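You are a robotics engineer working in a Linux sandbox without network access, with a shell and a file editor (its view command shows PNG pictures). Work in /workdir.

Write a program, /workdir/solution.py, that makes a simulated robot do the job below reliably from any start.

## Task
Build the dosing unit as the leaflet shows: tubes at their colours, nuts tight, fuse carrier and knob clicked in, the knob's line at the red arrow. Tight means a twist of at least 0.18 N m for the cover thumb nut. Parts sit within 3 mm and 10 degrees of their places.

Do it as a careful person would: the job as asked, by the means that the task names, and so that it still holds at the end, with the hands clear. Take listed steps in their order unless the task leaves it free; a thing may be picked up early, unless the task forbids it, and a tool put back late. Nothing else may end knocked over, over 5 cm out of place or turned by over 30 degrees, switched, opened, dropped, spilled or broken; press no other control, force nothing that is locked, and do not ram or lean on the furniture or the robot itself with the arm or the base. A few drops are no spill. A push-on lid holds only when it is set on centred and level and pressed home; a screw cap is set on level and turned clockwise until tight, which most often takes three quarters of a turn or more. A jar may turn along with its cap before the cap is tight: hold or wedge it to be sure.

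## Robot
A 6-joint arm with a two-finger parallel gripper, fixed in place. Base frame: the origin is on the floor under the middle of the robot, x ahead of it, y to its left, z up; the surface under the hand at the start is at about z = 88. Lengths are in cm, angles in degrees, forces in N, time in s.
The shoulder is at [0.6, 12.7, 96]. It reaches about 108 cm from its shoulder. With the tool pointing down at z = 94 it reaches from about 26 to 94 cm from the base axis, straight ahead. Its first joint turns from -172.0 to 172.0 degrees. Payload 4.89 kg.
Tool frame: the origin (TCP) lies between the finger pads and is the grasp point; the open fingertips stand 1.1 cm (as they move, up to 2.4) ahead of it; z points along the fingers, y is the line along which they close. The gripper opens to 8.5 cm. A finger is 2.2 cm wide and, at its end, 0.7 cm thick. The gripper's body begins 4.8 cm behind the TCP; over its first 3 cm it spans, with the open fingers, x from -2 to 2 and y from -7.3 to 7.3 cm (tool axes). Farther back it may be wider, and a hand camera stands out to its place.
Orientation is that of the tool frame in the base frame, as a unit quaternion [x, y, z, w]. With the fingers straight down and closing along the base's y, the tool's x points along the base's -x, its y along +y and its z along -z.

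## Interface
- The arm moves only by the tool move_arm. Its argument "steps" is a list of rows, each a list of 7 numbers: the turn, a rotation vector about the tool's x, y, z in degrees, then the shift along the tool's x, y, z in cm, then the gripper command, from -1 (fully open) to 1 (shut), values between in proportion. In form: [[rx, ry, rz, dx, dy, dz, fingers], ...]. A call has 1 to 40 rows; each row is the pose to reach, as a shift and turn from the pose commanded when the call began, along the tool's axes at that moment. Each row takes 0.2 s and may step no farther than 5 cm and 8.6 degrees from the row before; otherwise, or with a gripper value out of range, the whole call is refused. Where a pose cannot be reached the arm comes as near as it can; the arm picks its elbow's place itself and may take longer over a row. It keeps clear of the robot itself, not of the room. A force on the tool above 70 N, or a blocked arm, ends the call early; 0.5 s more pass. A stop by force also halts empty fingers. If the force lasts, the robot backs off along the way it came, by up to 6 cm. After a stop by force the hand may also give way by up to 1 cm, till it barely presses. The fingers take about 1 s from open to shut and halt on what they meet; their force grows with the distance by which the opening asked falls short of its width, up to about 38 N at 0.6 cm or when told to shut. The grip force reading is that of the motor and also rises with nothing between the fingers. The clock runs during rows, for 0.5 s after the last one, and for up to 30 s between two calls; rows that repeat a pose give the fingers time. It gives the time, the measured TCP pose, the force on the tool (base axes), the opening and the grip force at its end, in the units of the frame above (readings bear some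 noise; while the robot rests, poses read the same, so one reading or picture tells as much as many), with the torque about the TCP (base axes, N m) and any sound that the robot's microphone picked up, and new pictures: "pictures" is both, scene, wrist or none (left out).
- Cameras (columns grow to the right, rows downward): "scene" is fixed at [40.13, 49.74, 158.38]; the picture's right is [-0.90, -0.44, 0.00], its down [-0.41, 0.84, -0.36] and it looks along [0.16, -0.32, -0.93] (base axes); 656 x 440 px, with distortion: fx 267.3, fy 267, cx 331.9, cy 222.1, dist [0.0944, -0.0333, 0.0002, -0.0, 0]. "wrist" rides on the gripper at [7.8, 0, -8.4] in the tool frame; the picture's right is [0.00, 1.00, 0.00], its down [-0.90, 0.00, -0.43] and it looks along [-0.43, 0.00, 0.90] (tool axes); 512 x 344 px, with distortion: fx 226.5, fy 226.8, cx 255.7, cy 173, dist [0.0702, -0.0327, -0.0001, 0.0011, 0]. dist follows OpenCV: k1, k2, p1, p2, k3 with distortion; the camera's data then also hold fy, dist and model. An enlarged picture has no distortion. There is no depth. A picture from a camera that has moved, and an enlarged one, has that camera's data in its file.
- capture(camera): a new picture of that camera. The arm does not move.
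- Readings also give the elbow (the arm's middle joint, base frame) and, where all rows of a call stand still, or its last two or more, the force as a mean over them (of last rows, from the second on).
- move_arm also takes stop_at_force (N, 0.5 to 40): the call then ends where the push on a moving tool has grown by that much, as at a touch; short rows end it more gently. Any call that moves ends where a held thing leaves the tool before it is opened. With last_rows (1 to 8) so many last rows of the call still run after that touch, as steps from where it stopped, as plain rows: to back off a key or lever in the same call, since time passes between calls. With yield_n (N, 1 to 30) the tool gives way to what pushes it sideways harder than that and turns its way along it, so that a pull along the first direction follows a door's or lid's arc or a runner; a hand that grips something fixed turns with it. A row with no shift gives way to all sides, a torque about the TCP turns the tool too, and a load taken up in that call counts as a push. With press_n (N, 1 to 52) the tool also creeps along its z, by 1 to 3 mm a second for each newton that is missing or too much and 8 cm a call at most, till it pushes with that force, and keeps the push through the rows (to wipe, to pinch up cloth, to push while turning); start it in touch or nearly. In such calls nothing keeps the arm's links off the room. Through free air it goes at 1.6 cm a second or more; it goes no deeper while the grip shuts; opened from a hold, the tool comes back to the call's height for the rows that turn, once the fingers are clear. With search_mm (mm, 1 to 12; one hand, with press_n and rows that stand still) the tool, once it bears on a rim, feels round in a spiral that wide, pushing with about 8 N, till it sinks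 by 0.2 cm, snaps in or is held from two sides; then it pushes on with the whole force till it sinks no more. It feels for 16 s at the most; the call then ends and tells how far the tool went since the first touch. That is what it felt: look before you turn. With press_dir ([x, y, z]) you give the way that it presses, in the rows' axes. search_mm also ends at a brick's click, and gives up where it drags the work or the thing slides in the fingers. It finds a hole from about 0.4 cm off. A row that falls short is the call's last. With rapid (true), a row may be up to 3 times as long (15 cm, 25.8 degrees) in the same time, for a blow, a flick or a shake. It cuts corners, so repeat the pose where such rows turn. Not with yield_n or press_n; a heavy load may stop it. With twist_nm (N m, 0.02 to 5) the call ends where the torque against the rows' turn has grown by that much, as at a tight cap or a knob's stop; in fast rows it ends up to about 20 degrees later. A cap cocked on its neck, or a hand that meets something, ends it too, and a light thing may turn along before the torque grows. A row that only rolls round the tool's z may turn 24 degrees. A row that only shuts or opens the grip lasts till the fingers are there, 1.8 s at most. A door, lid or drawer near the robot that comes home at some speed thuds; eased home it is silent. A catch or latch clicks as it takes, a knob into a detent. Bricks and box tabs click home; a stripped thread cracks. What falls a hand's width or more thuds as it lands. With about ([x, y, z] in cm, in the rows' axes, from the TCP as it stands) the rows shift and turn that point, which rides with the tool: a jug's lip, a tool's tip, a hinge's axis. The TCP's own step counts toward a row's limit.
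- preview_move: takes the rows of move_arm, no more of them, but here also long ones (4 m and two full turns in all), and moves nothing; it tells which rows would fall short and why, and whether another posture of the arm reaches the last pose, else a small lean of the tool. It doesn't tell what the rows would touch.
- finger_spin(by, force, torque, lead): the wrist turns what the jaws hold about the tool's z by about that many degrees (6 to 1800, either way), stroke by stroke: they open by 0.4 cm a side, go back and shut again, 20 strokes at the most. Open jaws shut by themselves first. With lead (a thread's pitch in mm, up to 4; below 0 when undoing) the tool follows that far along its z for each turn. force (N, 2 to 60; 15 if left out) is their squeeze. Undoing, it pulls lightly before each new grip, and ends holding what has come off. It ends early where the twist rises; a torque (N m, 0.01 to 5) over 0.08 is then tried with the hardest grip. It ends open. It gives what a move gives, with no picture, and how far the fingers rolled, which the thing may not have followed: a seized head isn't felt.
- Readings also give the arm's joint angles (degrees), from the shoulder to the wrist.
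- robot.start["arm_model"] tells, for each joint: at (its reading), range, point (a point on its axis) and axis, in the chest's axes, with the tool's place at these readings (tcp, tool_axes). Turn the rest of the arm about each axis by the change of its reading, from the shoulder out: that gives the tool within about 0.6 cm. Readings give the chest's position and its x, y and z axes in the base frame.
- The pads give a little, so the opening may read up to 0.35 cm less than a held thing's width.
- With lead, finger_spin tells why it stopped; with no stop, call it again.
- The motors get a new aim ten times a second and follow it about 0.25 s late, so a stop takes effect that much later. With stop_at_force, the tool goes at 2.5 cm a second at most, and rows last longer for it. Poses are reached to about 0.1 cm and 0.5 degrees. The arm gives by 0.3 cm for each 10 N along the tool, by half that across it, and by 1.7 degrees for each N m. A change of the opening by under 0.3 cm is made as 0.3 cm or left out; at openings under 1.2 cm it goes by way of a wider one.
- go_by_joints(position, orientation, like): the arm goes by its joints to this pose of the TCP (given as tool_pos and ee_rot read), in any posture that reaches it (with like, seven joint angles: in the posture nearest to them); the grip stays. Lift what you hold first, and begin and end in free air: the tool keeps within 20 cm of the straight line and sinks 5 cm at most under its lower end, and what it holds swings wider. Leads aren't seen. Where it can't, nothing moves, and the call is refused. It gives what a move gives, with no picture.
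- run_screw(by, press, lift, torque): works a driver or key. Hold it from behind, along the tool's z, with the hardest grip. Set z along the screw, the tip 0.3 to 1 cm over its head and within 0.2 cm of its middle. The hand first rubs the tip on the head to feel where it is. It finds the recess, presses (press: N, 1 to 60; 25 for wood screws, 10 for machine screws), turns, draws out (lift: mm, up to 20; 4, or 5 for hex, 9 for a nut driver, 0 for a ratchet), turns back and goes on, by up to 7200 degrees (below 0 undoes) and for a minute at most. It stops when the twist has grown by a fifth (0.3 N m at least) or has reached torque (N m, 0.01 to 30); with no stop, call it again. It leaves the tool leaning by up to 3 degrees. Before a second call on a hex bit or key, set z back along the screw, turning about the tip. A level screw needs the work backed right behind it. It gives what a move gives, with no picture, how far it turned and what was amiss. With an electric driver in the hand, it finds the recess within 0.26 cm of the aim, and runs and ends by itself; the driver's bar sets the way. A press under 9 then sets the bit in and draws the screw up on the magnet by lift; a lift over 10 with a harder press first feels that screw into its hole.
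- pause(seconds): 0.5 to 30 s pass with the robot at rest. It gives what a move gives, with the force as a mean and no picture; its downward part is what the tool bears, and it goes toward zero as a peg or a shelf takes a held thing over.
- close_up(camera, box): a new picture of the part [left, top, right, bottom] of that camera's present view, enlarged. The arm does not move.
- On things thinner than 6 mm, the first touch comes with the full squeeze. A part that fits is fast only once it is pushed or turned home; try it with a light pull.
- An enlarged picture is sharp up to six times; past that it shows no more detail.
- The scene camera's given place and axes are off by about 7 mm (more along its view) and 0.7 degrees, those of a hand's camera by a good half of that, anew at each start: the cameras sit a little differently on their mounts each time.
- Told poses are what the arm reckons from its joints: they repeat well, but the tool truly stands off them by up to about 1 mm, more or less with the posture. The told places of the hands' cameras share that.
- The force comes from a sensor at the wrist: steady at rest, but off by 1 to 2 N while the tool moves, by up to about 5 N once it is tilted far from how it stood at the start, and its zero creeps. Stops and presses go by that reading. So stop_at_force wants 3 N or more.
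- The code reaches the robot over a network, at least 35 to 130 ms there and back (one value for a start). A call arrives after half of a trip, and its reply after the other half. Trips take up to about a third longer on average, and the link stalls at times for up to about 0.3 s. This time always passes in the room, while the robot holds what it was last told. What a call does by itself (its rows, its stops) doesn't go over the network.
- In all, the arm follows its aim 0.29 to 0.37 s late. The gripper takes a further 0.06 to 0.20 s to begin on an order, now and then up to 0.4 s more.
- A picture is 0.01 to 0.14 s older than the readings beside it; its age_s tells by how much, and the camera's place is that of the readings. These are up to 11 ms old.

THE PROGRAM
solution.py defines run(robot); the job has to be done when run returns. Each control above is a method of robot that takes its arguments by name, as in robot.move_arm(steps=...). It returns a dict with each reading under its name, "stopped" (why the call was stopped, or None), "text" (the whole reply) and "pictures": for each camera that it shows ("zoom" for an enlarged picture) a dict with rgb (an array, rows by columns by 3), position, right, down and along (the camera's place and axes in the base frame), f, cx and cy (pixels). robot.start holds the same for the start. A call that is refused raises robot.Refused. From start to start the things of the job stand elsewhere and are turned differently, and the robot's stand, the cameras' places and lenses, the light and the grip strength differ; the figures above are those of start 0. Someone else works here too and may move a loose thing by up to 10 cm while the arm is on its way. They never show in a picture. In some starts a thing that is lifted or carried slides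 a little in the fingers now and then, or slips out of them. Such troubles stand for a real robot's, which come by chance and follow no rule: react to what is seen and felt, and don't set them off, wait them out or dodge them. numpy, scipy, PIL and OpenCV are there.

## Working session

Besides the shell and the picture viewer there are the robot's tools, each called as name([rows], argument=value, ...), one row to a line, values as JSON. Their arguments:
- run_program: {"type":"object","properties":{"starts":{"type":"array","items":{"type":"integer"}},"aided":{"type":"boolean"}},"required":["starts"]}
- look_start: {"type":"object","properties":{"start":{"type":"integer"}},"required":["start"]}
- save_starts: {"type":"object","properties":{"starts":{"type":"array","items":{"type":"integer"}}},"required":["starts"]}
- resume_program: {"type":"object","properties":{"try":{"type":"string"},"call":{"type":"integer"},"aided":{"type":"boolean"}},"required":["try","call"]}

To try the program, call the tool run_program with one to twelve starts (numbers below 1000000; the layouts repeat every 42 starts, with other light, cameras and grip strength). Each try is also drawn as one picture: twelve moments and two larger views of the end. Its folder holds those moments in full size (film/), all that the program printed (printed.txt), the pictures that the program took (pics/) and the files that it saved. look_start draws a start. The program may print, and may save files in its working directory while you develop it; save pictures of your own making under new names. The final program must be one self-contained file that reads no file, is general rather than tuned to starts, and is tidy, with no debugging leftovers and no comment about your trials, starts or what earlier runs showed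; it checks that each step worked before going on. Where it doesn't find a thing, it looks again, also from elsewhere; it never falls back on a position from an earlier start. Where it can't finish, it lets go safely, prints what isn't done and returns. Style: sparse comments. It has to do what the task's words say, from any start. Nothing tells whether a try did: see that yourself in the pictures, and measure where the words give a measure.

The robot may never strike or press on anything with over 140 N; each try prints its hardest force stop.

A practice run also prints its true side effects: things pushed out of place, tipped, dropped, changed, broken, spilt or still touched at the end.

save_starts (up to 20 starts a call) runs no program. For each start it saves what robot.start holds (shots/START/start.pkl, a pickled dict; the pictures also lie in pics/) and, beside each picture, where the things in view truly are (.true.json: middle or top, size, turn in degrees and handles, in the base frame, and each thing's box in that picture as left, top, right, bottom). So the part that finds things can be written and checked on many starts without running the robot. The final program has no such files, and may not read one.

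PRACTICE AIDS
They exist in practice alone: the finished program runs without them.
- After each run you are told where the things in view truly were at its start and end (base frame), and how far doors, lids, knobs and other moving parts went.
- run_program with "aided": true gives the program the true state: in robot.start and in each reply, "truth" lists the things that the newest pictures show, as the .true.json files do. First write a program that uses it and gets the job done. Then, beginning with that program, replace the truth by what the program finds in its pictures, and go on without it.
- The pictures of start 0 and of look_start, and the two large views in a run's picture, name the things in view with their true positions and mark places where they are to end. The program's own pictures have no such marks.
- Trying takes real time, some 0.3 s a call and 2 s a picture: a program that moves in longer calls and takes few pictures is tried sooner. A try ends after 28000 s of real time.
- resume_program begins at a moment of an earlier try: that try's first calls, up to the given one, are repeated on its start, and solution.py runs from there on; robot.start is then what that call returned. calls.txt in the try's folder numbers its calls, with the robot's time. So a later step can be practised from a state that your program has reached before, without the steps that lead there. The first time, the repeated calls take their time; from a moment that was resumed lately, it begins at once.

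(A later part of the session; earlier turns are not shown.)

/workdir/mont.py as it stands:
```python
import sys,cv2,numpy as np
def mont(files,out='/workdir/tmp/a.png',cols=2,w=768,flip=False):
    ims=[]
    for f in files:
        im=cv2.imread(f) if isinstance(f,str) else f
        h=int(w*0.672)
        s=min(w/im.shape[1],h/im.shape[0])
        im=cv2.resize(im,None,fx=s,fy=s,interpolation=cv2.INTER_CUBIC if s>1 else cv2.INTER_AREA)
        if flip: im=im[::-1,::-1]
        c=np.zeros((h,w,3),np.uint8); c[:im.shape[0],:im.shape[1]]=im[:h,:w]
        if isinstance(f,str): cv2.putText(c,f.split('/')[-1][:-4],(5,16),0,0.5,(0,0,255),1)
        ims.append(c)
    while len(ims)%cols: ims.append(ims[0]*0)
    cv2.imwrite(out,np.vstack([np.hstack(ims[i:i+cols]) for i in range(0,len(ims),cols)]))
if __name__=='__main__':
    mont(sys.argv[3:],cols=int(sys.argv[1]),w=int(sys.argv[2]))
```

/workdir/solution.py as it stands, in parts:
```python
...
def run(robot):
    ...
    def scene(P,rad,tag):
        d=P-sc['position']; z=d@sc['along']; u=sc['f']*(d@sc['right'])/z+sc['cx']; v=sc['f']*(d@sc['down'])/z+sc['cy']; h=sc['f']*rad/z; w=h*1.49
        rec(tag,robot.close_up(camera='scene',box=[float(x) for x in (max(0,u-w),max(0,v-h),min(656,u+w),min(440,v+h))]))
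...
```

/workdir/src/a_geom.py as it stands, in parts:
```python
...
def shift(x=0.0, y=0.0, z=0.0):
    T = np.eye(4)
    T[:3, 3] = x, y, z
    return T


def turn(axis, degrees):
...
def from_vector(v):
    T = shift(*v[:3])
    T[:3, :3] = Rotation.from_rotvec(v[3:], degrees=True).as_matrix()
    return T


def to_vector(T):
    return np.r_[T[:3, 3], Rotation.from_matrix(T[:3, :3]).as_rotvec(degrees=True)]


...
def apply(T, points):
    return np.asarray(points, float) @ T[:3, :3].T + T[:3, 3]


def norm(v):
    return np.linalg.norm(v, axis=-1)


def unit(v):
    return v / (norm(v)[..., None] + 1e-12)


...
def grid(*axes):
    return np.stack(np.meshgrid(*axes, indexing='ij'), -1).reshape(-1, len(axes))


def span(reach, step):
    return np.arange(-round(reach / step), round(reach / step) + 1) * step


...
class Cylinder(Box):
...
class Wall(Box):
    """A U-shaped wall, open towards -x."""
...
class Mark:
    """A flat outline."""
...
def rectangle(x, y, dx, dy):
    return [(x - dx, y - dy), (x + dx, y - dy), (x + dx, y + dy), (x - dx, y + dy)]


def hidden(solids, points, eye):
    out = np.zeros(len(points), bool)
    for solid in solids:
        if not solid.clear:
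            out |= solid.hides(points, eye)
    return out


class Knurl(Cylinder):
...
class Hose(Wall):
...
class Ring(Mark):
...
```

View /workdir/tmp/a.png

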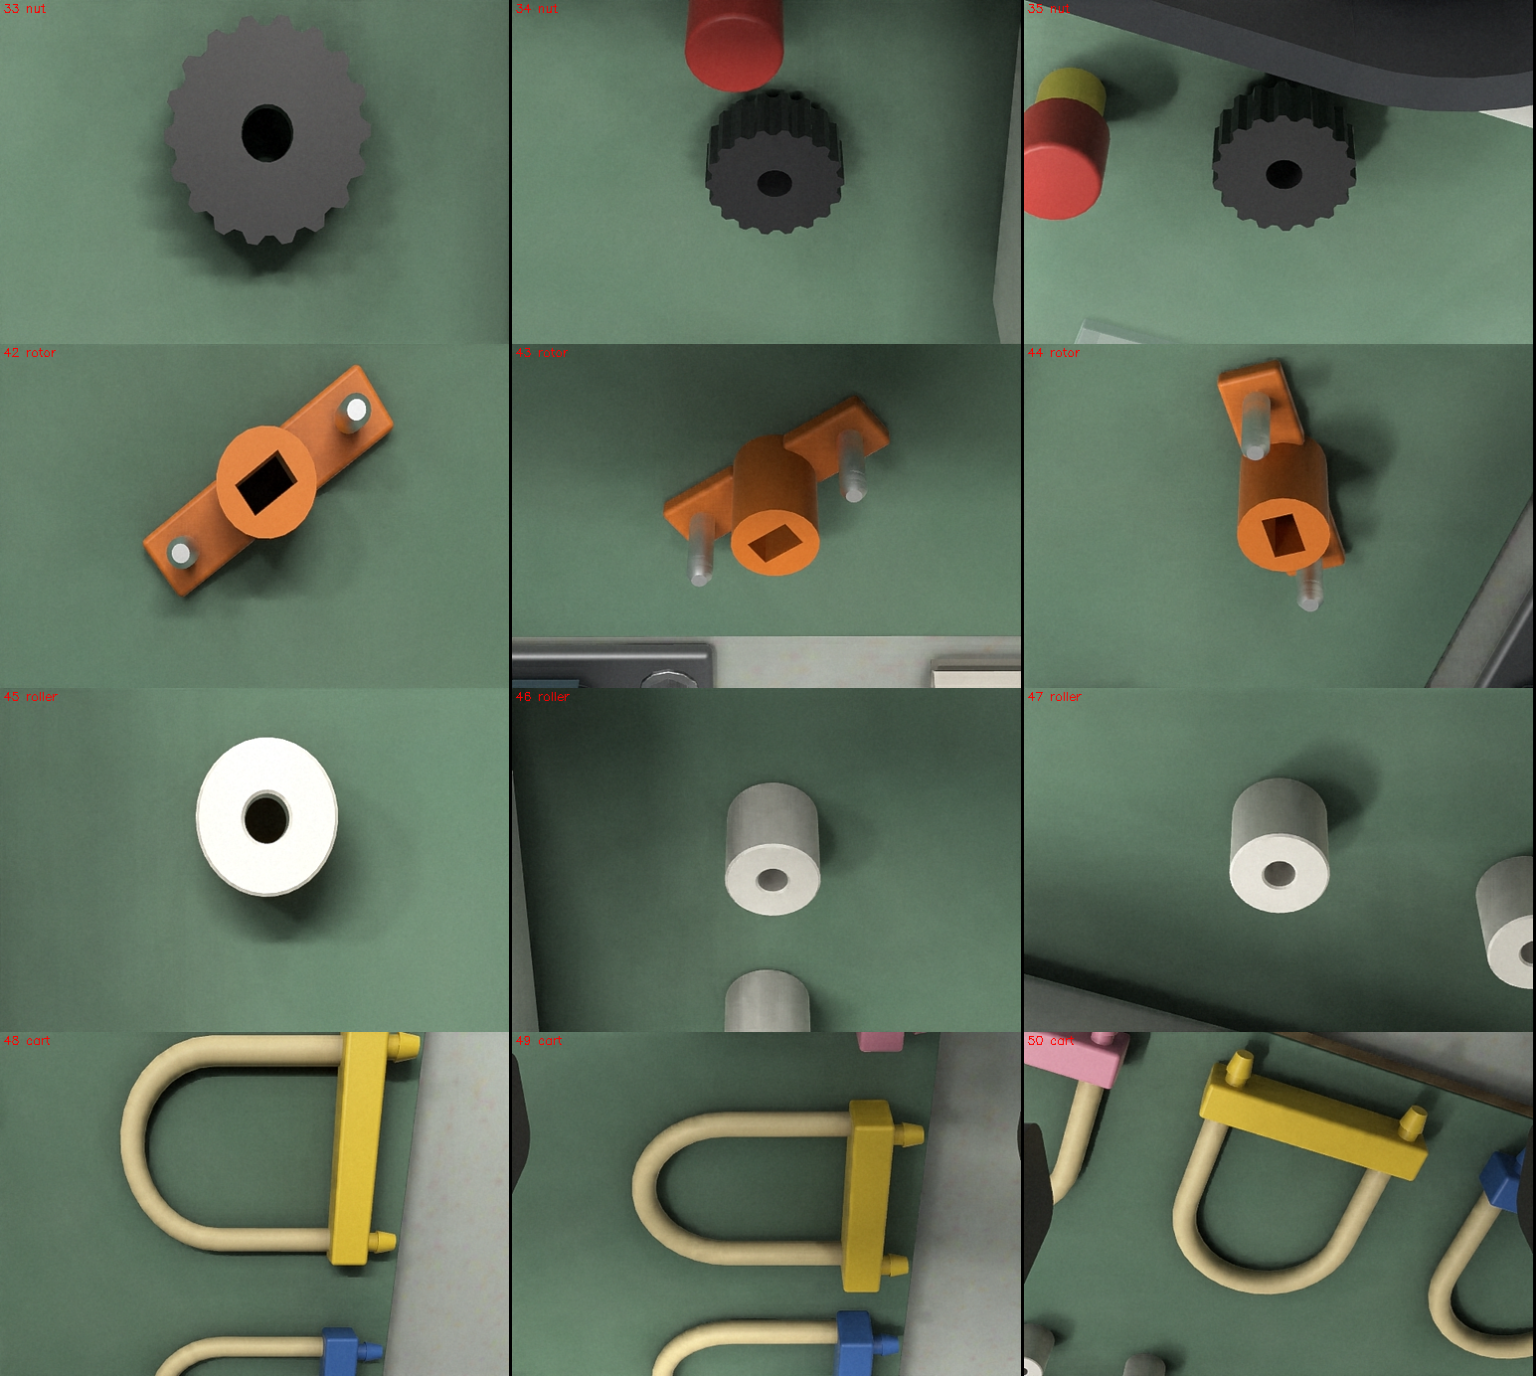

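```bash
cd /workdir && cat > src/b_models.py <<'EOF'
# ---------------------------------------------------------------- the unit, its parts and the hand
# The unit's frame lies on its top at the middle shaft, with x towards the studs.

PUMPS = {'blue': 11.8, 'pink': 0.0, 'yellow': -11.8}
STUD, PIN = 4.56, 1.8
FUSE_AT, KNOB_AT = (-9.4, 5.9), (-9.4, -5.9)
MAT, TABLE = -4.8, -6.0


def pump(y):
    return [Mark(rectangle(-7.6, y, 0.8, 3.3), 0.024), Cylinder(0.89, (0, 0.06), (0, y)),
            Wall(y, (3.7, 4.2), -4.42, (0, 2.6)), Wall(y, (2.78, 3.7), -4.42, (0, 0.8)),
            Box((-6.24, -4.42), (y - 4.19, y + 4.19), (0, 0.8)), Box((-6.24, -5.98), (y - 4.19, y + 4.19), (0.8, 1.16)),
            Box((-0.4, 0.4), (y - 0.25, y + 0.25), (0.06, 1.96)), Cylinder(0.2, (2.1, 3.1), (0, y)),
            Cylinder(0.63, (0, 2.6), (STUD, y)), Cylinder(0.3, (2.6, 3.92), (STUD, y))]


UNIT = [solid for y in PUMPS.values() for solid in pump(y)] + [
    Cylinder(1.05, (0, 1.15), FUSE_AT, bore=0.687), Cylinder(0.3, (0.2, 1.37), KNOB_AT),
    Mark([(-7.93, -5.9), (-7.33, -6.19), (-7.33, -5.61)], 0.024),
    Box((-11.38, 5.78), (-17.6, 17.6), (MAT, 0), drawn=False)]

ROTOR = [Cylinder(0.83, (0, 2.0)), Mark(rectangle(0, 0, 0.434, 0.284), 2.0)] + [
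    solid for s in (-1, 1) for solid in (Box((0.5 * s, 2.4 * s), (-0.6, 0.6), (0, 0.35), 0.06),
                                         Cylinder(0.25, (0.35, 1.78), (PIN * s, 0)))]
ROLLER = [Cylinder(0.9, (0.03, 1.67), bore=0.284)]
TUBE = [Hose(3.19, 0.44, -4.45, 0.44), Box((-5.84, -4.45), (-3.99, 3.99), (0, 1.65), 0.07)]
COVER = [Mark(rectangle(0.705, 0, 4.685, 4.19), 0.3), Ring(0.257, 0.3), Ring(0.364, 0.3, (STUD, 0)),
         Box((-2.8, -1.8), (-1.5, 1.5), (0.2, 1.7), 0.13)]
NUT = [Knurl(1.323, 1.205, 18, (0, 1.4), 0.33, (0.143, 0.37))]
KNOB = [Knurl(1.248, 1.136, 14, (0, 1.71), 0, (0.143, 0.37)), Mark(rectangle(0.624, 0, 0.431, 0.097), 1.71)]
FUSE = [Cylinder(0.645, (0, 1.2)), Cylinder(0.845, (1.2, 2.5), bevel=0.06)]


def fingertip(width):
    """How far the fingertips stand ahead of the TCP at this opening."""
    return np.sqrt(5.749 ** 2 - (width / 2 - 0.56) ** 2) - 3.33


def hand(width):
    h, t = width / 2, fingertip(width)
    sides = [(Box((-1.14, 1.14), (s * (h - 0.03), s * (h + 0.8)), (t - 3.8, t + 0.02)),
              Box((-0.75, 0.75), (s * h, s * (h + 1.7)), (t - 5, t - 0.35)),
              Box((-1.5, 1.5), (s * (h + 0.1), s * (h + 2.3)), (t - 7, t - 3.8)),
              Box((-2, 2), (s * h * 0.6, s * 7.3), (-9, t - 5.6))) for s in (-1, 1)]
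    return [*sides[0], *sides[1], Box((-3.8, 3.8), (-3.8, 3.8), (-14, -7.2))]
EOF
cat > src/c_vision.py <<'EOF'
# ---------------------------------------------------------------- fitting models to pictures


def sample(image, uv, mode=cv2.INTER_LINEAR):
    return cv2.remap(image, np.float32(uv), None, mode)


class View:
    """An undistorted picture with its camera and the (solids, pose) pairs that block its sight."""

    def __init__(self, picture, mount=np.eye(4), blockers=()):
        axes = Rotation.from_matrix(np.array([picture[k] for k in ('right', 'down', 'along')]).T)
        self.told = from_vector(np.r_[picture['position'], axes.as_rotvec(degrees=True)])
        self.camera, self.blockers = self.told @ mount, list(blockers)
        self.rgb, self.f, self.centre = picture['rgb'], picture['f'], np.array([picture['cx'], picture['cy']])
        self.size = np.array(self.rgb.shape[1::-1])
        self.smooth = cv2.GaussianBlur(np.float32(self.rgb), (0, 0), 1.0)
        self.gx, self.gy = cv2.Sobel(self.smooth, -1, 1, 0) / 8, cv2.Sobel(self.smooth, -1, 0, 1) / 8
        self.light = cv2.GaussianBlur(self.smooth.mean(2), (0, 0), 3) + 40

    @property
    def eye(self):
        return self.camera[:3, 3]

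    def project(self, points):
        p = apply(inv(self.camera), points)
        return p[..., :2] / np.maximum(p[..., 2:], 1e-3) * self.f + self.centre

    def scale(self, point):
        """Pixels per cm at this point."""
        return self.f / norm(point - self.eye)

    def on_plane(self, uv, z):
        ray = np.c_[(np.atleast_2d(uv) - self.centre) / self.f, np.ones(len(np.atleast_2d(uv)))] @ self.camera[:3, :3].T
        return self.eye + ray * ((z - self.eye[2]) / np.minimum(ray[:, 2], -1e-3))[:, None]

    def sees(self, points):
        uv = self.project(points)
        seen = ((uv > 4) & (uv < self.size - 5)).all(1)
        for solids, pose in self.blockers:
            seen[seen] = ~hidden(solids, apply(inv(pose), points[seen]), apply(inv(pose), self.eye))
        return seen

    def outline(self, solids, pose, spacing=5):
        """The model's edges that face the camera, in its own frame."""
        eye = apply(inv(pose), self.eye)
        edges = np.vstack([s.edges(eye, spacing / self.scale(pose[:3, 3])) for s in solids if s.drawn])
        return edges[~hidden(solids, edges[:, :3], eye)]

    def normals(self, edges, pose):
        uv = self.project(apply(pose, edges[:, :3]))
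        along = unit(self.project(apply(pose, edges[:, :3] + 0.01 * edges[:, 3:])) - uv)
        return uv, np.c_[-along[:, 1], along[:, 0]]

    def offsets(self, uv, normal, reach):
        """Distance in pixels to the likeliest edge along each normal, and that edge's strength."""
        steps, along = span(reach + 1, 0.5), np.c_[normal[:, 1], -normal[:, 0]]
        line = uv[:, None] + steps[:, None] * normal[:, None]
        gx, gy = (sum(sample(g, line + k * along[:, None], cv2.INTER_CUBIC) for k in (-1.5, 0, 1.5)) / 3
                  for g in (self.gx, self.gy))
        across, askew = (norm(gx * d[:, None, :1] + gy * d[:, None, 1:]) for d in (normal, along))
        strength = ((across - 1.5 * askew) / (sample(self.light, line) + 1e-3))[:, 1:-1]
        before, middle, after = across[:, :-2], across[:, 1:-1], across[:, 2:]
        strength[(middle <= before) | (middle < after) | (strength < 0.012)] = 0
        best = np.arange(len(uv)), np.argmax(np.sqrt(strength) * np.exp(-0.85 * (steps[1:-1] / reach) ** 2), 1)
        a, b, c = before[best], middle[best], after[best]
        return steps[best[1] + 1] + np.clip(0.25 * (a - c) / (a - 2 * b + c - 1e-9), -0.5, 0.5), strength[best]

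    def measure(self, solids, pose, reach):
        """Edge offsets, their weights, and their derivatives by the model's and the camera's pose."""
        edges = self.outline(solids, pose)
        edges = edges[self.sees(apply(pose, edges[:, :3]))]
        if not len(edges):
            return np.zeros(0), np.zeros(0), np.zeros((0, 12))
        uv, normal = self.normals(edges, pose)
        offset, strength = self.offsets(uv, normal, reach)
        relative = inv(self.camera) @ pose
        p = apply(relative, edges[:, :3])
        by_point = self.f / p[:, 2:] * np.c_[normal, -(normal * p[:, :2]).sum(1) / p[:, 2]]
        by_model = by_point @ relative[:3, :3]
        slope = np.c_[by_model, np.radians(np.cross(edges[:, :3], by_model)), -by_point, -np.radians(np.cross(p, by_point))]
        return offset, strength, slope

    def support(self, solids, pose):
        """The share of the model's edges in sight that the picture bears out."""
        tolerance = 0.6 + 0.02 * self.scale(pose[:3, 3])
        offset, strength, _ = self.measure(solids, pose, 2 * tolerance)
        return np.sum((strength > 0) & (np.abs(offset) < tolerance)) / (len(offset) + 2)


def weights(offset, strength, reach):
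    return np.minimum(strength / 0.06, 1) / (1 + (4 * offset / reach) ** 2) ** 2


def fit(solids, pose, views, spread, reach=0.3, frame=None):
    """Refines a pose that is good to `reach`; `spread` is how far it may shift and turn in `frame`."""
    frame = pose if frame is None else frame
    inside, moved, prior = inv(frame) @ pose, np.zeros(6), np.diag(np.array(spread, float) ** -2)
    carry = np.array([to_vector(inv(inside) @ from_vector(1e-4 * e) @ inside) / 1e-4 for e in np.eye(6)]).T
    for share in (1, 0.8, 0.6, 0.4, 0.25, 0.15, 0, 0):
        H, g = prior.copy(), -prior @ moved
        for view in views:
            pixels = max(2.5, share * reach * view.scale(pose[:3, 3]))
            offset, strength, slope = view.measure(solids, pose, pixels)
            J = slope[:, :6] @ carry
            weighted = J.T * weights(offset, strength, pixels) * (2.5 / pixels) ** 2
            H, g = H + weighted @ J, g + weighted @ offset
        moved += np.linalg.solve(H, g)
        pose = frame @ from_vector(moved) @ inside
    return pose


def fit_mount(pose, views, mount):
    """Refines the unit's pose together with the wrist camera's error of mounting."""
    prior = np.diag(np.array([1, 1, 1, 0.1, 0.1, 1, 1, 1, 1, 1, 1, 1]) ** -2.0)
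    for pixels in (12, 10, 8, 6, 4, 3, 2, 2):
        H, g = prior.copy(), np.zeros(12)
        for view in views:
            view.camera = view.told @ mount
            offset, strength, slope = view.measure(UNIT, pose, pixels)
            weighted = slope.T * weights(offset, strength, pixels)
            H, g = H + weighted @ slope, g + weighted @ offset
        step = np.linalg.solve(H, g)
        pose, mount = pose @ from_vector(step[:6]), mount @ from_vector(step[6:])
    return pose, mount


def edge_field(view, blur):
    """Edge directions as doubled-angle vectors, about 1 long on any clear edge."""
    gx, gy = (cv2.GaussianBlur(g, (0, 0), blur) for g in (view.gx, view.gy))
    xx, yy, xy = (gx * gx).sum(2), (gy * gy).sum(2), (gx * gy).sum(2)
    size = np.sqrt(xx + yy) + 1e-6
    return np.dstack([xx - yy, 2 * xy]) / (size * (size + 0.05 * view.light / np.hypot(1.3, blur)))[..., None]


def scan(solids, poses, view, reach, step=0.15):
    """The best match among these poses, each tried at level shifts of up to `reach`."""
    field = edge_field(view, 0.5 * step * view.scale(poses[0][:3, 3]))
    shifts, found = grid(span(reach, step), span(reach, step), [0]), []
    for pose in poses:
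        edges = view.outline(solids, pose, max(3, 0.35 * view.scale(pose[:3, 3])))
        edges = edges[view.sees(apply(pose, edges[:, :3]))]
        if len(edges) > 8:
            nx, ny = view.normals(edges, pose)[1].T
            values = sample(field, view.project(apply(pose, edges[:, :3]) + shifts[:, None]))
            score = (values * np.c_[nx * nx - ny * ny, 2 * nx * ny]).sum((1, 2)) / (len(edges) + 5)
            found.append((score.max(), shift(*shifts[score.argmax()]) @ pose))
    return sorted(found, key=lambda f: -f[0])
EOF
cat > src/d_arm.py <<'EOF'
# ---------------------------------------------------------------- the arm

DOWN = turn('y', 180)


def down(position, yaw, lean=0.0):
    """The tool pointing down, its camera looking along `yaw`."""
    return shift(*position) @ turn('z', yaw) @ turn('y', -lean) @ DOWN


class Arm:
    def __init__(self, robot):
        self.robot, self.mount, self.asked = robot, np.eye(4), 8.5
        self.read(robot.start)
        self.lens = robot.start['pictures'].get('wrist') or robot.capture(camera='wrist')['pictures']['wrist']
        self.camera = inv(self.pose) @ View(self.lens).told

    def read(self, reply):
        self.reply = reply
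        self.pose = from_vector(np.r_[reply['tool_pos'], Rotation.from_quat(reply['ee_rot']).as_rotvec(degrees=True)])
        self.width, self.force = reply['gripper_width'], np.array(reply['ft_force'], float)
        return reply

    def move(self, *goals, width=None, step=4.5, degrees=8.0, rest=1, **options):
        """Moves in straight lines through the goals; tells whether it was not stopped."""
        self.asked = self.asked if width is None else width
        path, last = [], self.pose
        for goal in goals:
            v = to_vector(inv(last) @ goal)
            n = int(max(norm(v[:3]) / step, norm(v[3:]) / degrees)) + 1
            path += [last @ from_vector(v * (k + 1) / n) for k in range(n)]
            last = goal
        path += [last] * rest
        for first in range(0, len(path), 40):
            rows = [[*to_vector(inv(self.pose) @ pose).tolist(), float(np.clip(1 - self.asked / 4.25, -1, 1))] for pose in path[first:first + 40]]
            if self.read(self.robot.move_arm(steps=rows, **options))['stopped']:
                return False
        return True

    def look(self, point=None, radius=None, blockers=()):
        """A picture from the wrist, enlarged about a point if one is given."""
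        lens = View(self.lens)
        middle, half = lens.size / 2, lens.size / 2
        if point is not None:
            lens.camera = self.pose @ self.camera @ self.mount
            half = half * np.clip(radius * lens.scale(point) / half[1], 1 / 6, 1)
            middle = np.clip(lens.project(point), half, lens.size - half)
        reply = self.robot.close_up(camera='wrist', box=np.r_[middle - half, middle + half].tolist())
        return View(reply['pictures']['zoom'], self.mount, [(hand(self.width), self.pose), *blockers])
EOF
cat > dev.py <<'EOF'
# ---- dev helpers (not part of the final program)
import pickle, time
np.set_printoptions(suppress=True, linewidth=170, precision=3)
LOG = []
def overlay(view, items, z=2, tag=''):
    im = cv2.resize(view.rgb[:, :, ::-1], None, fx=z, fy=z, interpolation=cv2.INTER_CUBIC)
    for solids, pose in items:
        e = view.outline(solids, pose); e = e[view.sees(apply(pose, e[:, :3]))]
        if not len(e): continue
        tol = 0.6 + 0.02 * view.scale(pose[:3, 3])
        uv, n = view.normals(e, pose); d, s = view.offsets(uv, n, 2 * tol)
        for p, h in zip(uv, (s > 0) & (abs(d) < tol)):
            cv2.circle(im, tuple((((p + .5) * z - .5) * 16).round().astype(int)), 18, (0, 255, 0) if h else (0, 0, 255), -1, cv2.LINE_AA, 4)
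    cv2.putText(im, tag, (4, 24), 0, .8, (255, 0, 255), 2)
    return im
class Spy:
    def __init__(s, robot):
        s.r = robot; s.start = robot.start; s.Refused = robot.Refused; s.n = 0; s.last = robot.start
    def __getattr__(s, name):
        def call(**kw):
            r = getattr(s.r, name)(**kw); s.n += 1
            if 'tool_pos' in r: s.last = r
            skip = ('chest', 'elbow', 'joints allow', 'ee_rot', 'mean force')
            print(f'  #{s.n}', name, {k: (len(v) if k == 'steps' else v) for k, v in kw.items() if k != 'box'}, ' | '.join(l for l in r['text'].split('\n') if not l.startswith(skip)) if name != 'close_up' else '')
            for cam, p in (r.get('pictures') or {}).items():
                LOG.append(dict(n=s.n, cam=kw.get('camera', cam), pic=p, p=s.last['tool_pos'], q=s.last['ee_rot'], w=s.last['gripper_width'], truth=r.get('truth')))
            return r
        return call
def snap(arm, view, items, tag):
    cv2.imwrite(f'o{arm.robot.n:04d}_{tag}.jpg', overlay(view, items, tag=f'{arm.robot.n} {tag}'))
def dump():
    pickle.dump(LOG, open('log.pkl', 'wb'))
EOF
cat > tmp/test1.py <<'EOF'
U=from_vector(np.array([68.453,12.044,94.015,-.006,.024,.013]))
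LEVEL=[.3,.3,.03,.1,.1,10]
def pick(a,solids,guess,yaws,G,w,tag,rad=3.5,gap=1.0):
    T=guess@G
    a.move(shift(0,0,max(0,104-a.pose[2,3]))@a.pose,shift(0,0,104-T[2,3])@T,shift(0,0,4)@T,width=w+3)
    v=a.look(guess[:3,3],rad,[(UNIT,U)])
    p=scan(solids,[guess@turn('z',y) for y in yaws],v,.9)[0][1]
    p=fit(solids,p,[v],LEVEL if len(yaws)>1 else LEVEL[:5]+[.01]); print(tag,'found',to_vector(p),v.support(solids,p)); snap(a,v,[(solids,p)],tag+'_pick')
    T=p@G
    a.move(shift(0,0,2.5)@T,width=w+gap)
    a.move(T,stop_at_force=8)
    a.move(width=0,rest=2)
    held=inv(a.pose)@p
    a.move(shift(0,0,104-T[2,3])@T)
    return held
def hover(a,solids,held,goal,h,tag,rad=3.5,round_=False):
    T=shift(0,0,h)@goal@inv(held)
    a.move(shift(0,0,104-T[2,3])@T,T,rest=2)
    p=a.pose@held
    v=a.look(p[:3,3],rad)
    p2=fit(solids,p,[v],[.15,.03,.05,.3,2,.01 if round_ else 3],frame=a.pose@shift(0,0,1.8))
    print(tag,'in hand moved',to_vector(inv(p)@p2),v.support(solids,p2))
    v2=View(LOG[-1]['pic'],a.mount,v.blockers+[(solids,p2)])
    u=fit(UNIT,U,[v2],[.1,.1,.03,.02,.02,.05],reach=.15,frame=goal); print('unit moved',to_vector(inv(goal)@u@inv(U)@goal),v2.support(UNIT,u))
    snap(a,v,[(solids,p2),(UNIT,u)],tag+'_hover')
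    return inv(a.pose)@p2,u@inv(U)@goal
def release(a,solids,goal,tag,rad=3.5,gap=.6):
    a.move(width=a.width+gap,rest=2)
    a.move(shift(0,0,5)@a.pose); a.move(width=8.5,rest=2)
    v=a.look(goal[:3,3],rad,[(UNIT,U)])
    p=fit(solids,goal,[v],[.1,.1,.2,2,2,5]); print(tag,'placed',to_vector(inv(U)@p),v.support(solids,p)); snap(a,v,[(solids,p)],tag+'_done')
    return p
def insert(a,held,goal,tag,f=8):
    a.move(shift(0,0,a.pose[2,3]-(goal@inv(held))[2,3])@goal@inv(held))
    a.move(shift(0,0,-.5)@goal@inv(held),step=.3,stop_at_force=f)
    print(tag,'after insert',to_vector(inv(goal)@a.pose@held))
def G(x,y,z,yaw,w,lean=0): return down((x,y,z),yaw,lean)@shift(0,0,-fingertip(w))
def run(robot):
    a=Arm(Spy(robot)); a.mount=from_vector(np.array([-.069,.541,-.019,.166,.013,-.021]))
    Z=89.2
    try:
        h=pick(a,ROTOR,shift(80.2,23.5,Z),span(9,3),G(0,0,.6,0,1.66),1.66,'rotor')
        h,g=hover(a,ROTOR,h,U@shift(0,0,.06),3.6,'rotor'); insert(a,h,g,'rotor'); R=release(a,ROTOR,g,'rotor')
        for s,xy in ((1,(64.7,34.5)),(-1,(69.8,34.4))):
            h=pick(a,ROLLER,shift(*xy,Z),[0],G(0,0,.75,0,1.8),1.8,'roller',2.5)
            pin=apply(inv(U)@R,[s*PIN,0,0])
            h,g=hover(a,ROLLER,h,U@shift(pin[0],pin[1],.41),2.2,'roller',3,True); insert(a,h,g,'roller'); release(a,ROLLER,g,'roller')
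        h=pick(a,TUBE,shift(61,44.4,Z)@turn('z',-90),span(3,1.5),G(-5.145,0,.65,0,1.39),1.39,'tube',7)
        h,g=hover(a,TUBE,h,U@shift(0,0,.8),2.8,'tube',7); insert(a,h,g,'tube'); release(a,TUBE,g,'tube',7)
        h=pick(a,COVER,shift(72,-21.5,Z)@turn('z',90),span(3,1.5),G(-2.3,0,.6,0,1),1,'cover',6)
        h,g=hover(a,COVER,h,U@shift(0,0,2.6),2,'cover',6); insert(a,h,g,'cover'); release(a,COVER,g,'cover',6)
        h=pick(a,NUT,shift(70,-10.1,Z)@turn('z',4),span(9,3),G(0,0,.3,0,2.6),2.6,'nut',2.5)
        h,g=hover(a,NUT,h,U@shift(STUD,0,2.9),1.7,'nut',3); insert(a,h,g,'nut',5)
        a.look(g[:3,3],3)
        a.read(a.robot.finger_spin(by=1800,lead=1.0,torque=.25))
        print('nut',to_vector(inv(g)@a.pose@h))
        release(a,NUT,g,'nut',3)
    finally: dump()
EOF
cat > build.py <<'EOF'
import sys,glob
parts=sorted(glob.glob('/workdir/src/*.py'))
open('/workdir/solution.py','w').write('\n\n'.join(open(p).read().rstrip('\n')+'\n' for p in parts+sys.argv[1:]))
EOF
python build.py dev.py tmp/test1.py && python -c "import solution"
```

```text
(no output)
```

run_program(starts=[0], aided=true)

```text
start 0: the program crashed; ended at 38 s after 11 calls; force stops 0; side effects: none; picture: runs/008_start0/film.png
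truly, at the start (base frame, cm): pump rotor middle [80.2, 23.5, 90.2], turned 90.0 degrees; pump roller middle [53.3, 34.5, 88.8], turned -96.0 degrees; pump roller middle [77.3, 28.8, 90.0], turned 124.0 degrees; detergent tube cartridge middle [83.0, 46.1, 90.0], turned 180.0 degrees; pump cover middle [60.4, -18.9, 90.0], turned -117.0 degrees; pump rotor middle [79.4, 16.5, 90.2], turned 157.0 degrees; pump roller middle [64.7, 34.5, 90.0], turned 167.0 degrees; pump roller middle [82.2, 31.4, 90.0], turned -52.0 degrees; softener tube cartridge middle [61.0, 46.1, 90.0], turned 180.0 degrees; pump cover middle [72.0, -20.8, 90.0], turned 0.0 degrees; pump rotor middle [82.7, 4.4, 90.2], turned 36.0 degrees; pump roller middle [69.8, 34.4, 90.0], turned -6.0 degrees; pump roller middle [84.5, 34.8, 90.0], turned -90.0 degrees; bleach tube cartridge middle [72.0, 46.1, 90.0], turned 180.0 degrees; pump cover middle [82.3, -20.8, 90.0], turned 0.0 degrees; cover thumb nut middle [70.0, -10.1, 89.9], turned 24.0 degrees
truly, at the end (base frame, cm): pump rotor middle [80.2, 23.5, 90.2], turned 90.0 degrees; pump roller middle [53.3, 34.5, 88.8], turned -96.0 degrees; pump roller middle [77.3, 28.8, 90.0], turned 124.0 degrees; detergent tube cartridge middle [83.0, 46.1, 90.0], turned 180.0 degrees; pump cover middle [60.4, -18.9, 90.0], turned -117.0 degrees; pump rotor middle [79.4, 16.5, 90.2], turned 157.0 degrees; pump roller middle [64.7, 34.5, 90.0], turned 167.0 degrees; pump roller middle [82.2, 31.4, 90.0], turned -52.0 degrees; softener tube cartridge middle [61.0, 46.1, 90.0], turned 180.0 degrees; pump cover middle [72.0, -20.8, 90.0], turned 0.0 degrees; pump rotor middle [82.7, 4.4, 90.2], turned 36.0 degrees; pump roller middle [69.8, 34.4, 90.0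], turned -6.0 degrees; pump roller middle [84.5, 34.8, 90.0], turned -90.0 degrees; bleach tube cartridge middle [72.0, 46.1, 90.0], turned 180.0 degrees; pump cover middle [82.3, -20.8, 90.0], turned 0.0 degrees; cover thumb nut middle [70.0, -10.1, 89.9], turned 24.0 degrees
.52, 163.93] | ft_force: [0.5, -0.6, 0.2] | wrist_torque: [-0.12, -0.01, 0.14] | gripper_width: 0.0 | grasp_force: 28.1 | joint angles: [-14.3, -50.1, 0.0, 1.1, 58.4, 48.0, 149.7] | out of reach, approached as far as the arm can: row 1 (row 1: joint 3 at its end (1 is at the shoulder); short by 4.5 cm and 4.0 degrees)
  #7 move_arm {'steps': 33} time_s: 26.4 | tool_pos: [-32.97, 40.5, 164.01] | ft_force: [-0.4, -0.9, -0.1] | wrist_torque: [-0.12, 0.0, 0.11] | gripper_width: 0.0 | grasp_force: 27.4 | joint angles: [-14.9, -50.3, 0.0, 1.1, 59.1, 49.5, 149.5] | out of reach, approached as far as the arm can: row 1 (row 1: joint 3 at its end (1 is at the shoulder); short by 0.4 cm and 2.0 degrees)
  #8 close_up {'camera': 'wrist'} 
rotor in hand moved [-0.  0.  0.  0.  0. -0.] 0.0
unit moved [-0. -0.  0.  0. -0. -0.] 0.0
  #9 move_arm {'steps': 7} time_s: 29.1 | tool_pos: [-33.13, 41.84, 171.93] | ft_force: [0.1, -0.5, -0.7] | wrist_torque: [-0.09, -0.13, 0.08] | gripper_width: 0.0 | grasp_force: 27.3 | joint angles: [-15.2, -55.9, 0.0, 24.1, 97.5, 46.2, 142.2]
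  #10 move_arm {'steps': 40, 'stop_at_force': 8} time_s: 37.8 | tool_pos: [-28.42, 52.58, 175.18] | ft_force: [-0.5, -0.7, -1.0] | wrist_torque: [-0.07, -0.08, 0.09] | gripper_width: 0.0 | grasp_force: 27.2 | joint angles: [-26.0, -47.2, 0.0, 12.0, 112.2, 39.0, 150.7]
Traceback (most recent call last):
  File "solution.py", line 553, in run
    h,g=hover(a,ROTOR,h,U@shift(0,0,.06),3.6,'rotor'); insert(a,h,g,'rotor'); R=release(a,ROTOR,g,'rotor')
                                                       ~~~~~~^^^^^^^^^^^^^^^
  File "solution.py", line 545, in insert
    a.move(shift(0,0,-.5)@goal@inv(held),step=.3,stop_at_force=f)
    ~~~~~~^^^^^^^^^^^^^^^^^^^^^^^^^^^^^^^^^^^^^^^^^^^^^^^^^^^^^^^
  File "solution.py", line 461, in move
    if self.read(self.robot.move_arm(steps=rows, **options))['stopped']:
                 ~~~~~~~~~~~~~~~~~~~^^^^^^^^^^^^^^^^^^^^^^^
  File "solution.py", line 497, in call
    r = getattr(s.r, name)(**kw); s.n += 1
Refused: row 1 steps farther than a row can; nothing moved
```

```bash
cd /workdir && cut -c1-420 runs/008_start0/printed.txt | head -12
```

```text
  #1 move_arm {'steps': 15} time_s: 4.3 | tool_pos: [38.1, 28.18, 123.72] | ft_force: [-0.3, -1.2, -0.3] | wrist_torque: [0.16, -0.09, 0.07] | gripper_width: 4.64 | grasp_force: 0.0 | joint angles: [-0.8, -31.2, 0.0, 111.8, 97.6, 51.1, 33.8]
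  #2 close_up {'camera': 'wrist'} 
rotor found [80.106 23.571 89.199  0.001 -0.    -6.057] 0.6842105263157895
  #3 move_arm {'steps': 13} time_s: 7.9 | tool_pos: [-3.33, 35.39, 145.22] | ft_force: [0.5, -0.4, 0.0] | wrist_torque: [-0.04, -0.06, 0.17] | gripper_width: 2.64 | grasp_force: 0.1 | joint angles: [-8.9, -81.5, 0.0, 98.6, 89.6, 33.8, 102.9]
  #4 move_arm {'steps': 24, 'stop_at_force': 8} time_s: 22.8 | tool_pos: [-33.06, 40.52, 163.86] | ft_force: [0.6, -0.6, 1.1] | wrist_torque: [-0.17, 0.11, 0.16] | gripper_width: 2.64 | grasp_force: 0.2 | joint angles: [-14.4, -50.3, 0.0, 1.6, 58.4, 48.1, 149.6] | out of reach, approached as far as the arm can: row 9 (row 9: joint 3 at its end (1 is at the shoulder); short by 3.2 cm and 3.0 degrees)
  #5 move_arm {'steps': 2} time_s: 24.6 | tool_pos: [-33.06, 40.51, 163.86] | ft_force: [0.4, -0.6, 1.0] | wrist_torque: [-0.17, 0.11, 0.15] | gripper_width: 0.0 | grasp_force: 27.1 | joint angles: [-14.3, -50.3, 0.0, 1.6, 58.4, 48.1, 149.6]
  #6 move_arm {'steps': 30} time_s: 25.5 | tool_pos: [-33.11, 40.52, 163.93] | ft_force: [0.5, -0.6, 0.2] | wrist_torque: [-0.12, -0.01, 0.14] | gripper_width: 0.0 | grasp_force: 28.1 | joint angles: [-14.3, -50.1, 0.0, 1.1, 58.4, 48.0, 149.7] | out of reach, approached as far as the arm can: row 1 (row 1: joint 3 at its end (1 is at the shoulder); short by 4.5 cm and 4.0 degrees)
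  #7 move_arm {'steps': 33} time_s: 26.4 | tool_pos: [-32.97, 40.5, 164.01] | ft_force: [-0.4, -0.9, -0.1] | wrist_torque: [-0.12, 0.0, 0.11] | gripper_width: 0.0 | grasp_force: 27.4 | joint angles: [-14.9, -50.3, 0.0, 1.1, 59.1, 49.5, 149.5] | out of reach, approached as far as the arm can: row 1 (row 1: joint 3 at its end (1 is at the shoulder); short by 0.4 cm and 2.0 degrees)
  #8 close_up {'camera': 'wrist'} 
rotor in hand moved [-0.  0.  0.  0.  0. -0.] 0.0
unit moved [-0. -0.  0.  0. -0. -0.] 0.0
  #9 move_arm {'steps': 7} time_s: 29.1 | tool_pos: [-33.13, 41.84, 171.93] | ft_force: [0.1, -0.5, -0.7] | wrist_torque: [-0.09, -0.13, 0.08] | gripper_width: 0.0 | grasp_force: 27.3 | joint angles: [-15.2, -55.9, 0.0, 24.1, 97.5, 46.2, 142.2]
```

```bash
cd /workdir && sed -i 's/\*to_vector(inv(self.pose) @ pose).tolist()/*np.roll(to_vector(inv(self.pose) @ pose), 3).tolist()/' src/d_arm.py && python build.py dev.py tmp/test1.py
```

```text
(no output)
```

run_program(starts=[0], aided=true)

```text
start 0: the program ran to its end; ended at 202 s after 86 calls; force stops 0; side effects: none; picture: runs/009_start0/film.png
truly, at the start (base frame, cm): pump rotor middle [80.2, 23.5, 90.2], turned 90.0 degrees; pump roller middle [53.3, 34.5, 88.8], turned -96.0 degrees; pump roller middle [77.3, 28.8, 90.0], turned 124.0 degrees; detergent tube cartridge middle [83.0, 46.1, 90.0], turned 180.0 degrees; pump cover middle [60.4, -18.9, 90.0], turned -117.0 degrees; pump rotor middle [79.4, 16.5, 90.2], turned 157.0 degrees; pump roller middle [64.7, 34.5, 90.0], turned 167.0 degrees; pump roller middle [82.2, 31.4, 90.0], turned -52.0 degrees; softener tube cartridge middle [61.0, 46.1, 90.0], turned 180.0 degrees; pump cover middle [72.0, -20.8, 90.0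], turned 0.0 degrees; pump rotor middle [82.7, 4.4, 90.2], turned 36.0 degrees; pump roller middle [69.8, 34.4, 90.0], turned -6.0 degrees; pump roller middle [84.5, 34.8, 90.0], turned -90.0 degrees; bleach tube cartridge middle [72.0, 46.1, 90.0], turned 180.0 degrees; pump cover middle [82.3, -20.8, 90.0], turned 0.0 degrees; cover thumb nut middle [70.0, -10.1, 89.9], turned 24.0 degrees
truly, at the end (base frame, cm): pump rotor middle [68.5, 12.0, 95.1], turned 89.0 degrees; pump roller middle [53.3, 34.5, 88.8], turned -96.0 degrees; pump roller middle [77.3, 28.8, 90.0], turned 124.0 degrees; detergent tube cartridge middle [83.0, 46.1, 90.0], turned 180.0 degrees; pump cover middle [60.4, -18.9, 90.0], turned -117.0 degrees; pump rotor middle [79.4, 16.5, 90.2], turned 157.0 degrees; pump roller middle [70.2, 12.0, 95.3], turned 165.0 degrees; pump roller middle [82.2, 31.4, 90.0], turned -52.0 degrees; softener tube cartridge middle [63.5, 43.0, 90.0], turned 180.0 degrees; pump cover middle [72.0, -20.8, 90.0], turned 0.0 degrees; pump rotor middle [82.7, 4.4, 90.2], turned 36.0 degrees; pump roller middle [66.7, 12.1, 95.3], turned -6.0 degrees; pump roller middle [84.5, 34.8, 90.0], turned -90.0 degrees; bleach tube cartridge middle [72.0, 46.1, 90.0], turned 180.0 degrees; pump cover middle [82.3, -20.8, 90.0], turned 0.0 degrees; cover thumb nut middle [73.0, 12.0, 97.9], turned 44.0 degrees
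4, -0.02] | gripper_width: 2.44 | grasp_force: 38.4 | joint angles: [-21.0, 20.6, 0.0, 80.6, 101.1, 89.7, -32.6]
  #77 move_arm {'steps': 8} time_s: 126.2 | tool_pos: [72.88, 12.12, 101.27] | ft_force: [-0.3, 0.9, -0.6] | wrist_torque: [-0.12, -0.06, 0.02] | gripper_width: 2.44 | grasp_force: 37.7 | joint angles: [-1.0, 26.0, 0.0, 76.8, 102.3, 90.1, -1.3]
  #78 close_up {'camera': 'wrist'} 
nut in hand moved [ 0.042  0.073  0.012 -0.172 -0.424  1.071] 0.9322033898305084
unit moved [ 0.023  0.026  0.027 -0.     0.002 -0.003] 0.8625
  #79 move_arm {'steps': 2} time_s: 128.1 | tool_pos: [72.94, 12.02, 101.28] | ft_force: [-1.2, 0.3, -0.8] | wrist_torque: [-0.02, -0.19, 0.04] | gripper_width: 2.44 | grasp_force: 37.8 | joint angles: [-1.0, 26.3, 0.0, 76.2, 101.6, 90.4, 0.2]
  #80 move_arm {'steps': 9, 'stop_at_force': 5} time_s: 129.8 | tool_pos: [72.97, 12.04, 100.22] | ft_force: [-1.2, -0.3, 0.6] | wrist_torque: [0.09, -0.2, 0.0] | gripper_width: 2.44 | grasp_force: 37.3 | joint angles: [-1.0, 26.7, 0.0, 77.2, 103.0, 90.3, 0.2] | stopped in row 6: the force on the tool changed by as much as was asked; the commanded pose now lies on the row's line, as far along as the tool got
nut after insert [ 0.021 -0.023  0.593 -0.328  0.087 -0.065]
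  #81 close_up {'camera': 'wrist'} 
  #82 finger_spin {'by': 1800, 'lead': 1.0, 'torque': 0.25} time_s: 197.4 | tool_pos: [73.07, 12.06, 99.93] | ft_force: [-1.2, 0.3, -0.9] | wrist_torque: [-0.02, -0.16, 0.01] | gripper_width: 3.76 | grasp_force: 0.1 | joint angles: [-1.2, 26.6, 0.0, 77.8, 103.9, 89.9, 150.2] | fingers rolled: 1050.0 | strokes: 7
nut [  -0.093   -0.093    0.305   -1.639    0.034 -150.311]
  #83 move_arm {'steps': 2} time_s: 198.7 | tool_pos: [73.07, 12.06, 99.93] | ft_force: [-1.3, 0.2, -0.8] | wrist_torque: [0.0, -0.18, 0.0] | gripper_width: 4.36 | grasp_force: 0.0 | joint angles: [-1.2, 26.6, 0.0, 77.8, 103.9, 89.9, 150.2]
  #84 move_arm {'steps': 3} time_s: 200.1 | tool_pos: [73.02, 12.04, 104.95] | ft_force: [-1.4, 0.1, -1.2] | wrist_torque: [0.0, -0.2, -0.03] | gripper_width: 4.36 | grasp_force: 0.0 | joint angles: [-1.2, 25.3, 0.0, 72.3, 97.1, 89.9, 150.2]
  #85 move_arm {'steps': 2} time_s: 201.8 | tool_pos: [73.02, 12.04, 104.94] | ft_force: [-1.4, 0.1, -0.9] | wrist_torque: [0.01, -0.2, -0.03] | gripper_width: 8.52 | grasp_force: 0.1 | joint angles: [-1.2, 25.3, 0.0, 72.3, 97.1, 89.9, 150.2]
  #86 close_up {'camera': 'wrist'} 
nut placed [ 4.615  0.027  3.001 -0.316  0.079  1.087] 0.1971153846153846
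```

```bash
cd /workdir; grep -v '^  #' runs/009_start0/printed.txt | cut -c1-200; grep -E 'stopped|sound|heard' runs/009_start0/printed.txt | cut -c1-400 | sed 's/| joint angles[^|]*//'; python mont.py 4 480 runs/009_start0/o*.jpg
```

```text
rotor found [80.226 23.58  89.217 -0.024 -0.023 -0.338] 0.9169054441260746
rotor in hand moved [-0.033 -0.024  0.002 -0.115 -0.218 -0.025] 0.8487084870848709
unit moved [ 0.018  0.01   0.022 -0.001  0.001  0.003] 0.9263157894736842
rotor after insert [ 0.005 -0.018  0.022 -0.132 -0.151  0.08 ]
rotor placed [-0.014  0.022  0.072 -0.045 -0.323 -0.045] 0.8927536231884058
roller found [64.655 34.551 89.207 -0.003 -0.033  0.   ] 0.9907407407407407
roller in hand moved [ 0.024  0.044  0.021 -0.036 -0.242  0.   ] 0.8432835820895522
unit moved [ 0.012  0.011  0.01  -0.003 -0.001  0.003] 0.7699530516431925
roller after insert [ 0.041 -0.048  0.013 -0.145 -0.183  0.099]
roller placed [1.743 0.013 0.503 0.007 0.225 0.572] 0.8993288590604027
roller found [69.782 34.492 89.215  0.001 -0.031  0.   ] 0.9814814814814815
roller in hand moved [-0.025  0.04  -0.004  0.117 -0.098 -0.   ] 0.8541666666666666
unit moved [ 0.027  0.035  0.011  0.002 -0.001  0.006] 0.8023529411764706
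roller after insert [0.011 0.05  0.075 0.123 0.191 0.096]
roller placed [-1.767  0.083  0.479  0.045 -0.088 -0.191] 0.9612903225806452
tube found [ 61.819  43.678  89.198   0.      0.    -93.982] 0.0933852140077821
tube in hand moved [-0.054 -0.01  -0.026 -0.024  0.234 -0.055] 0.25
unit moved [ 0.012  0.006  0.027 -0.     0.001 -0.004] 0.9071618037135278
tube after insert [ 0.035  0.043 -0.531 -0.096 -0.218 -0.075]
tube placed [ 0.034  0.026  0.625  0.273 -0.55  -0.004] 0.3723404255319149
cover found [ 71.982 -21.428  89.218   0.139  -0.168  89.988] 0.9102902374670184
cover in hand moved [-0.061  0.009 -0.015 -0.003  0.285  0.23 ] 0.023529411764705882
unit moved [ 0.019  0.007  0.006 -0.    -0.     0.011] 0.8820143884892087
cover after insert [-0.03   0.025 -0.466 -0.163 -0.236 -0.036]
cover placed [ 0.1    0.022  2.358 -0.56  -0.265 -0.018] 0.3072289156626506
nut found [ 70.001 -10.02   89.221  -0.007  -0.016  11.612] 0.9462809917355371
nut in hand moved [ 0.042  0.073  0.012 -0.172 -0.424  1.071] 0.9322033898305084
unit moved [ 0.023  0.026  0.027 -0.     0.002 -0.003] 0.8625
nut after insert [ 0.021 -0.023  0.593 -0.328  0.087 -0.065]
nut [  -0.093   -0.093    0.305   -1.639    0.034 -150.311]
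nut placed [ 4.615  0.027  3.001 -0.316  0.079  1.087] 0.1971153846153846
  #10 move_arm {'steps': 15, 'stop_at_force': 8} time_s: 18.7 | tool_pos: [68.52, 12.04, 97.15] | ft_force: [-0.8, -0.2, 0.6] | wrist_torque: [0.02, -0.17, 0.0] | gripper_width: 1.56 | grasp_force: 38.0 | stopped in row 15: the force on the tool changed by as much as was asked; the commanded pose now lies on the row's line, as far along as
  #24 move_arm {'steps': 11, 'stop_at_force': 8} time_s: 40.5 | tool_pos: [70.3, 12.03, 97.58] | ft_force: [-0.5, -0.5, 0.9] | wrist_torque: [0.09, -0.17, 0.03] | gripper_width: 1.72 | grasp_force: 37.9 | stopped in row 11: the force on the tool changed by as much as was asked; the commanded pose now lies on the row's line, as far along as
  #38 move_arm {'steps': 10, 'stop_at_force': 8} time_s: 61.5 | tool_pos: [66.7, 12.12, 97.73] | ft_force: [-0.6, 0.4, 1.0] | wrist_torque: [-0.02, -0.15, 0.02] | gripper_width: 1.79 | grasp_force: 38.0 | stopped in row 10: the force on the tool changed by as much as was asked; the commanded pose now lies on the row's line, as far along as
  #46 move_arm {'steps': 2, 'stop_at_force': 8} time_s: 73.4 | tool_pos: [62.2, 48.85, 93.03] | ft_force: [-0.3, -0.2, 1.2] | wrist_torque: [-0.01, -0.06, 0.02] | gripper_width: 2.44 | grasp_force: 0.1 | stopped in row 2: the force on the tool changed by as much as was asked; the commanded pose now lies on the row's line, as far along as 
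  #60 move_arm {'steps': 2, 'stop_at_force': 8} time_s: 97.4 | tool_pos: [71.97, -23.75, 93.34] | ft_force: [-0.8, -0.2, 0.6] | wrist_torque: [0.08, -0.14, 0.0] | gripper_width: 2.04 | grasp_force: 0.0 | stopped in row 1: the force on the tool changed by as much as was asked; the commanded pose now lies on the row's line, as far along a
  #80 move_arm {'steps': 9, 'stop_at_force': 5} time_s: 129.8 | tool_pos: [72.97, 12.04, 100.22] | ft_force: [-1.2, -0.3, 0.6] | wrist_torque: [0.09, -0.2, 0.0] | gripper_width: 2.44 | grasp_force: 37.3 | stopped in row 6: the force on the tool changed by as much as was asked; the commanded pose now lies on the row's line, as far along as t
```

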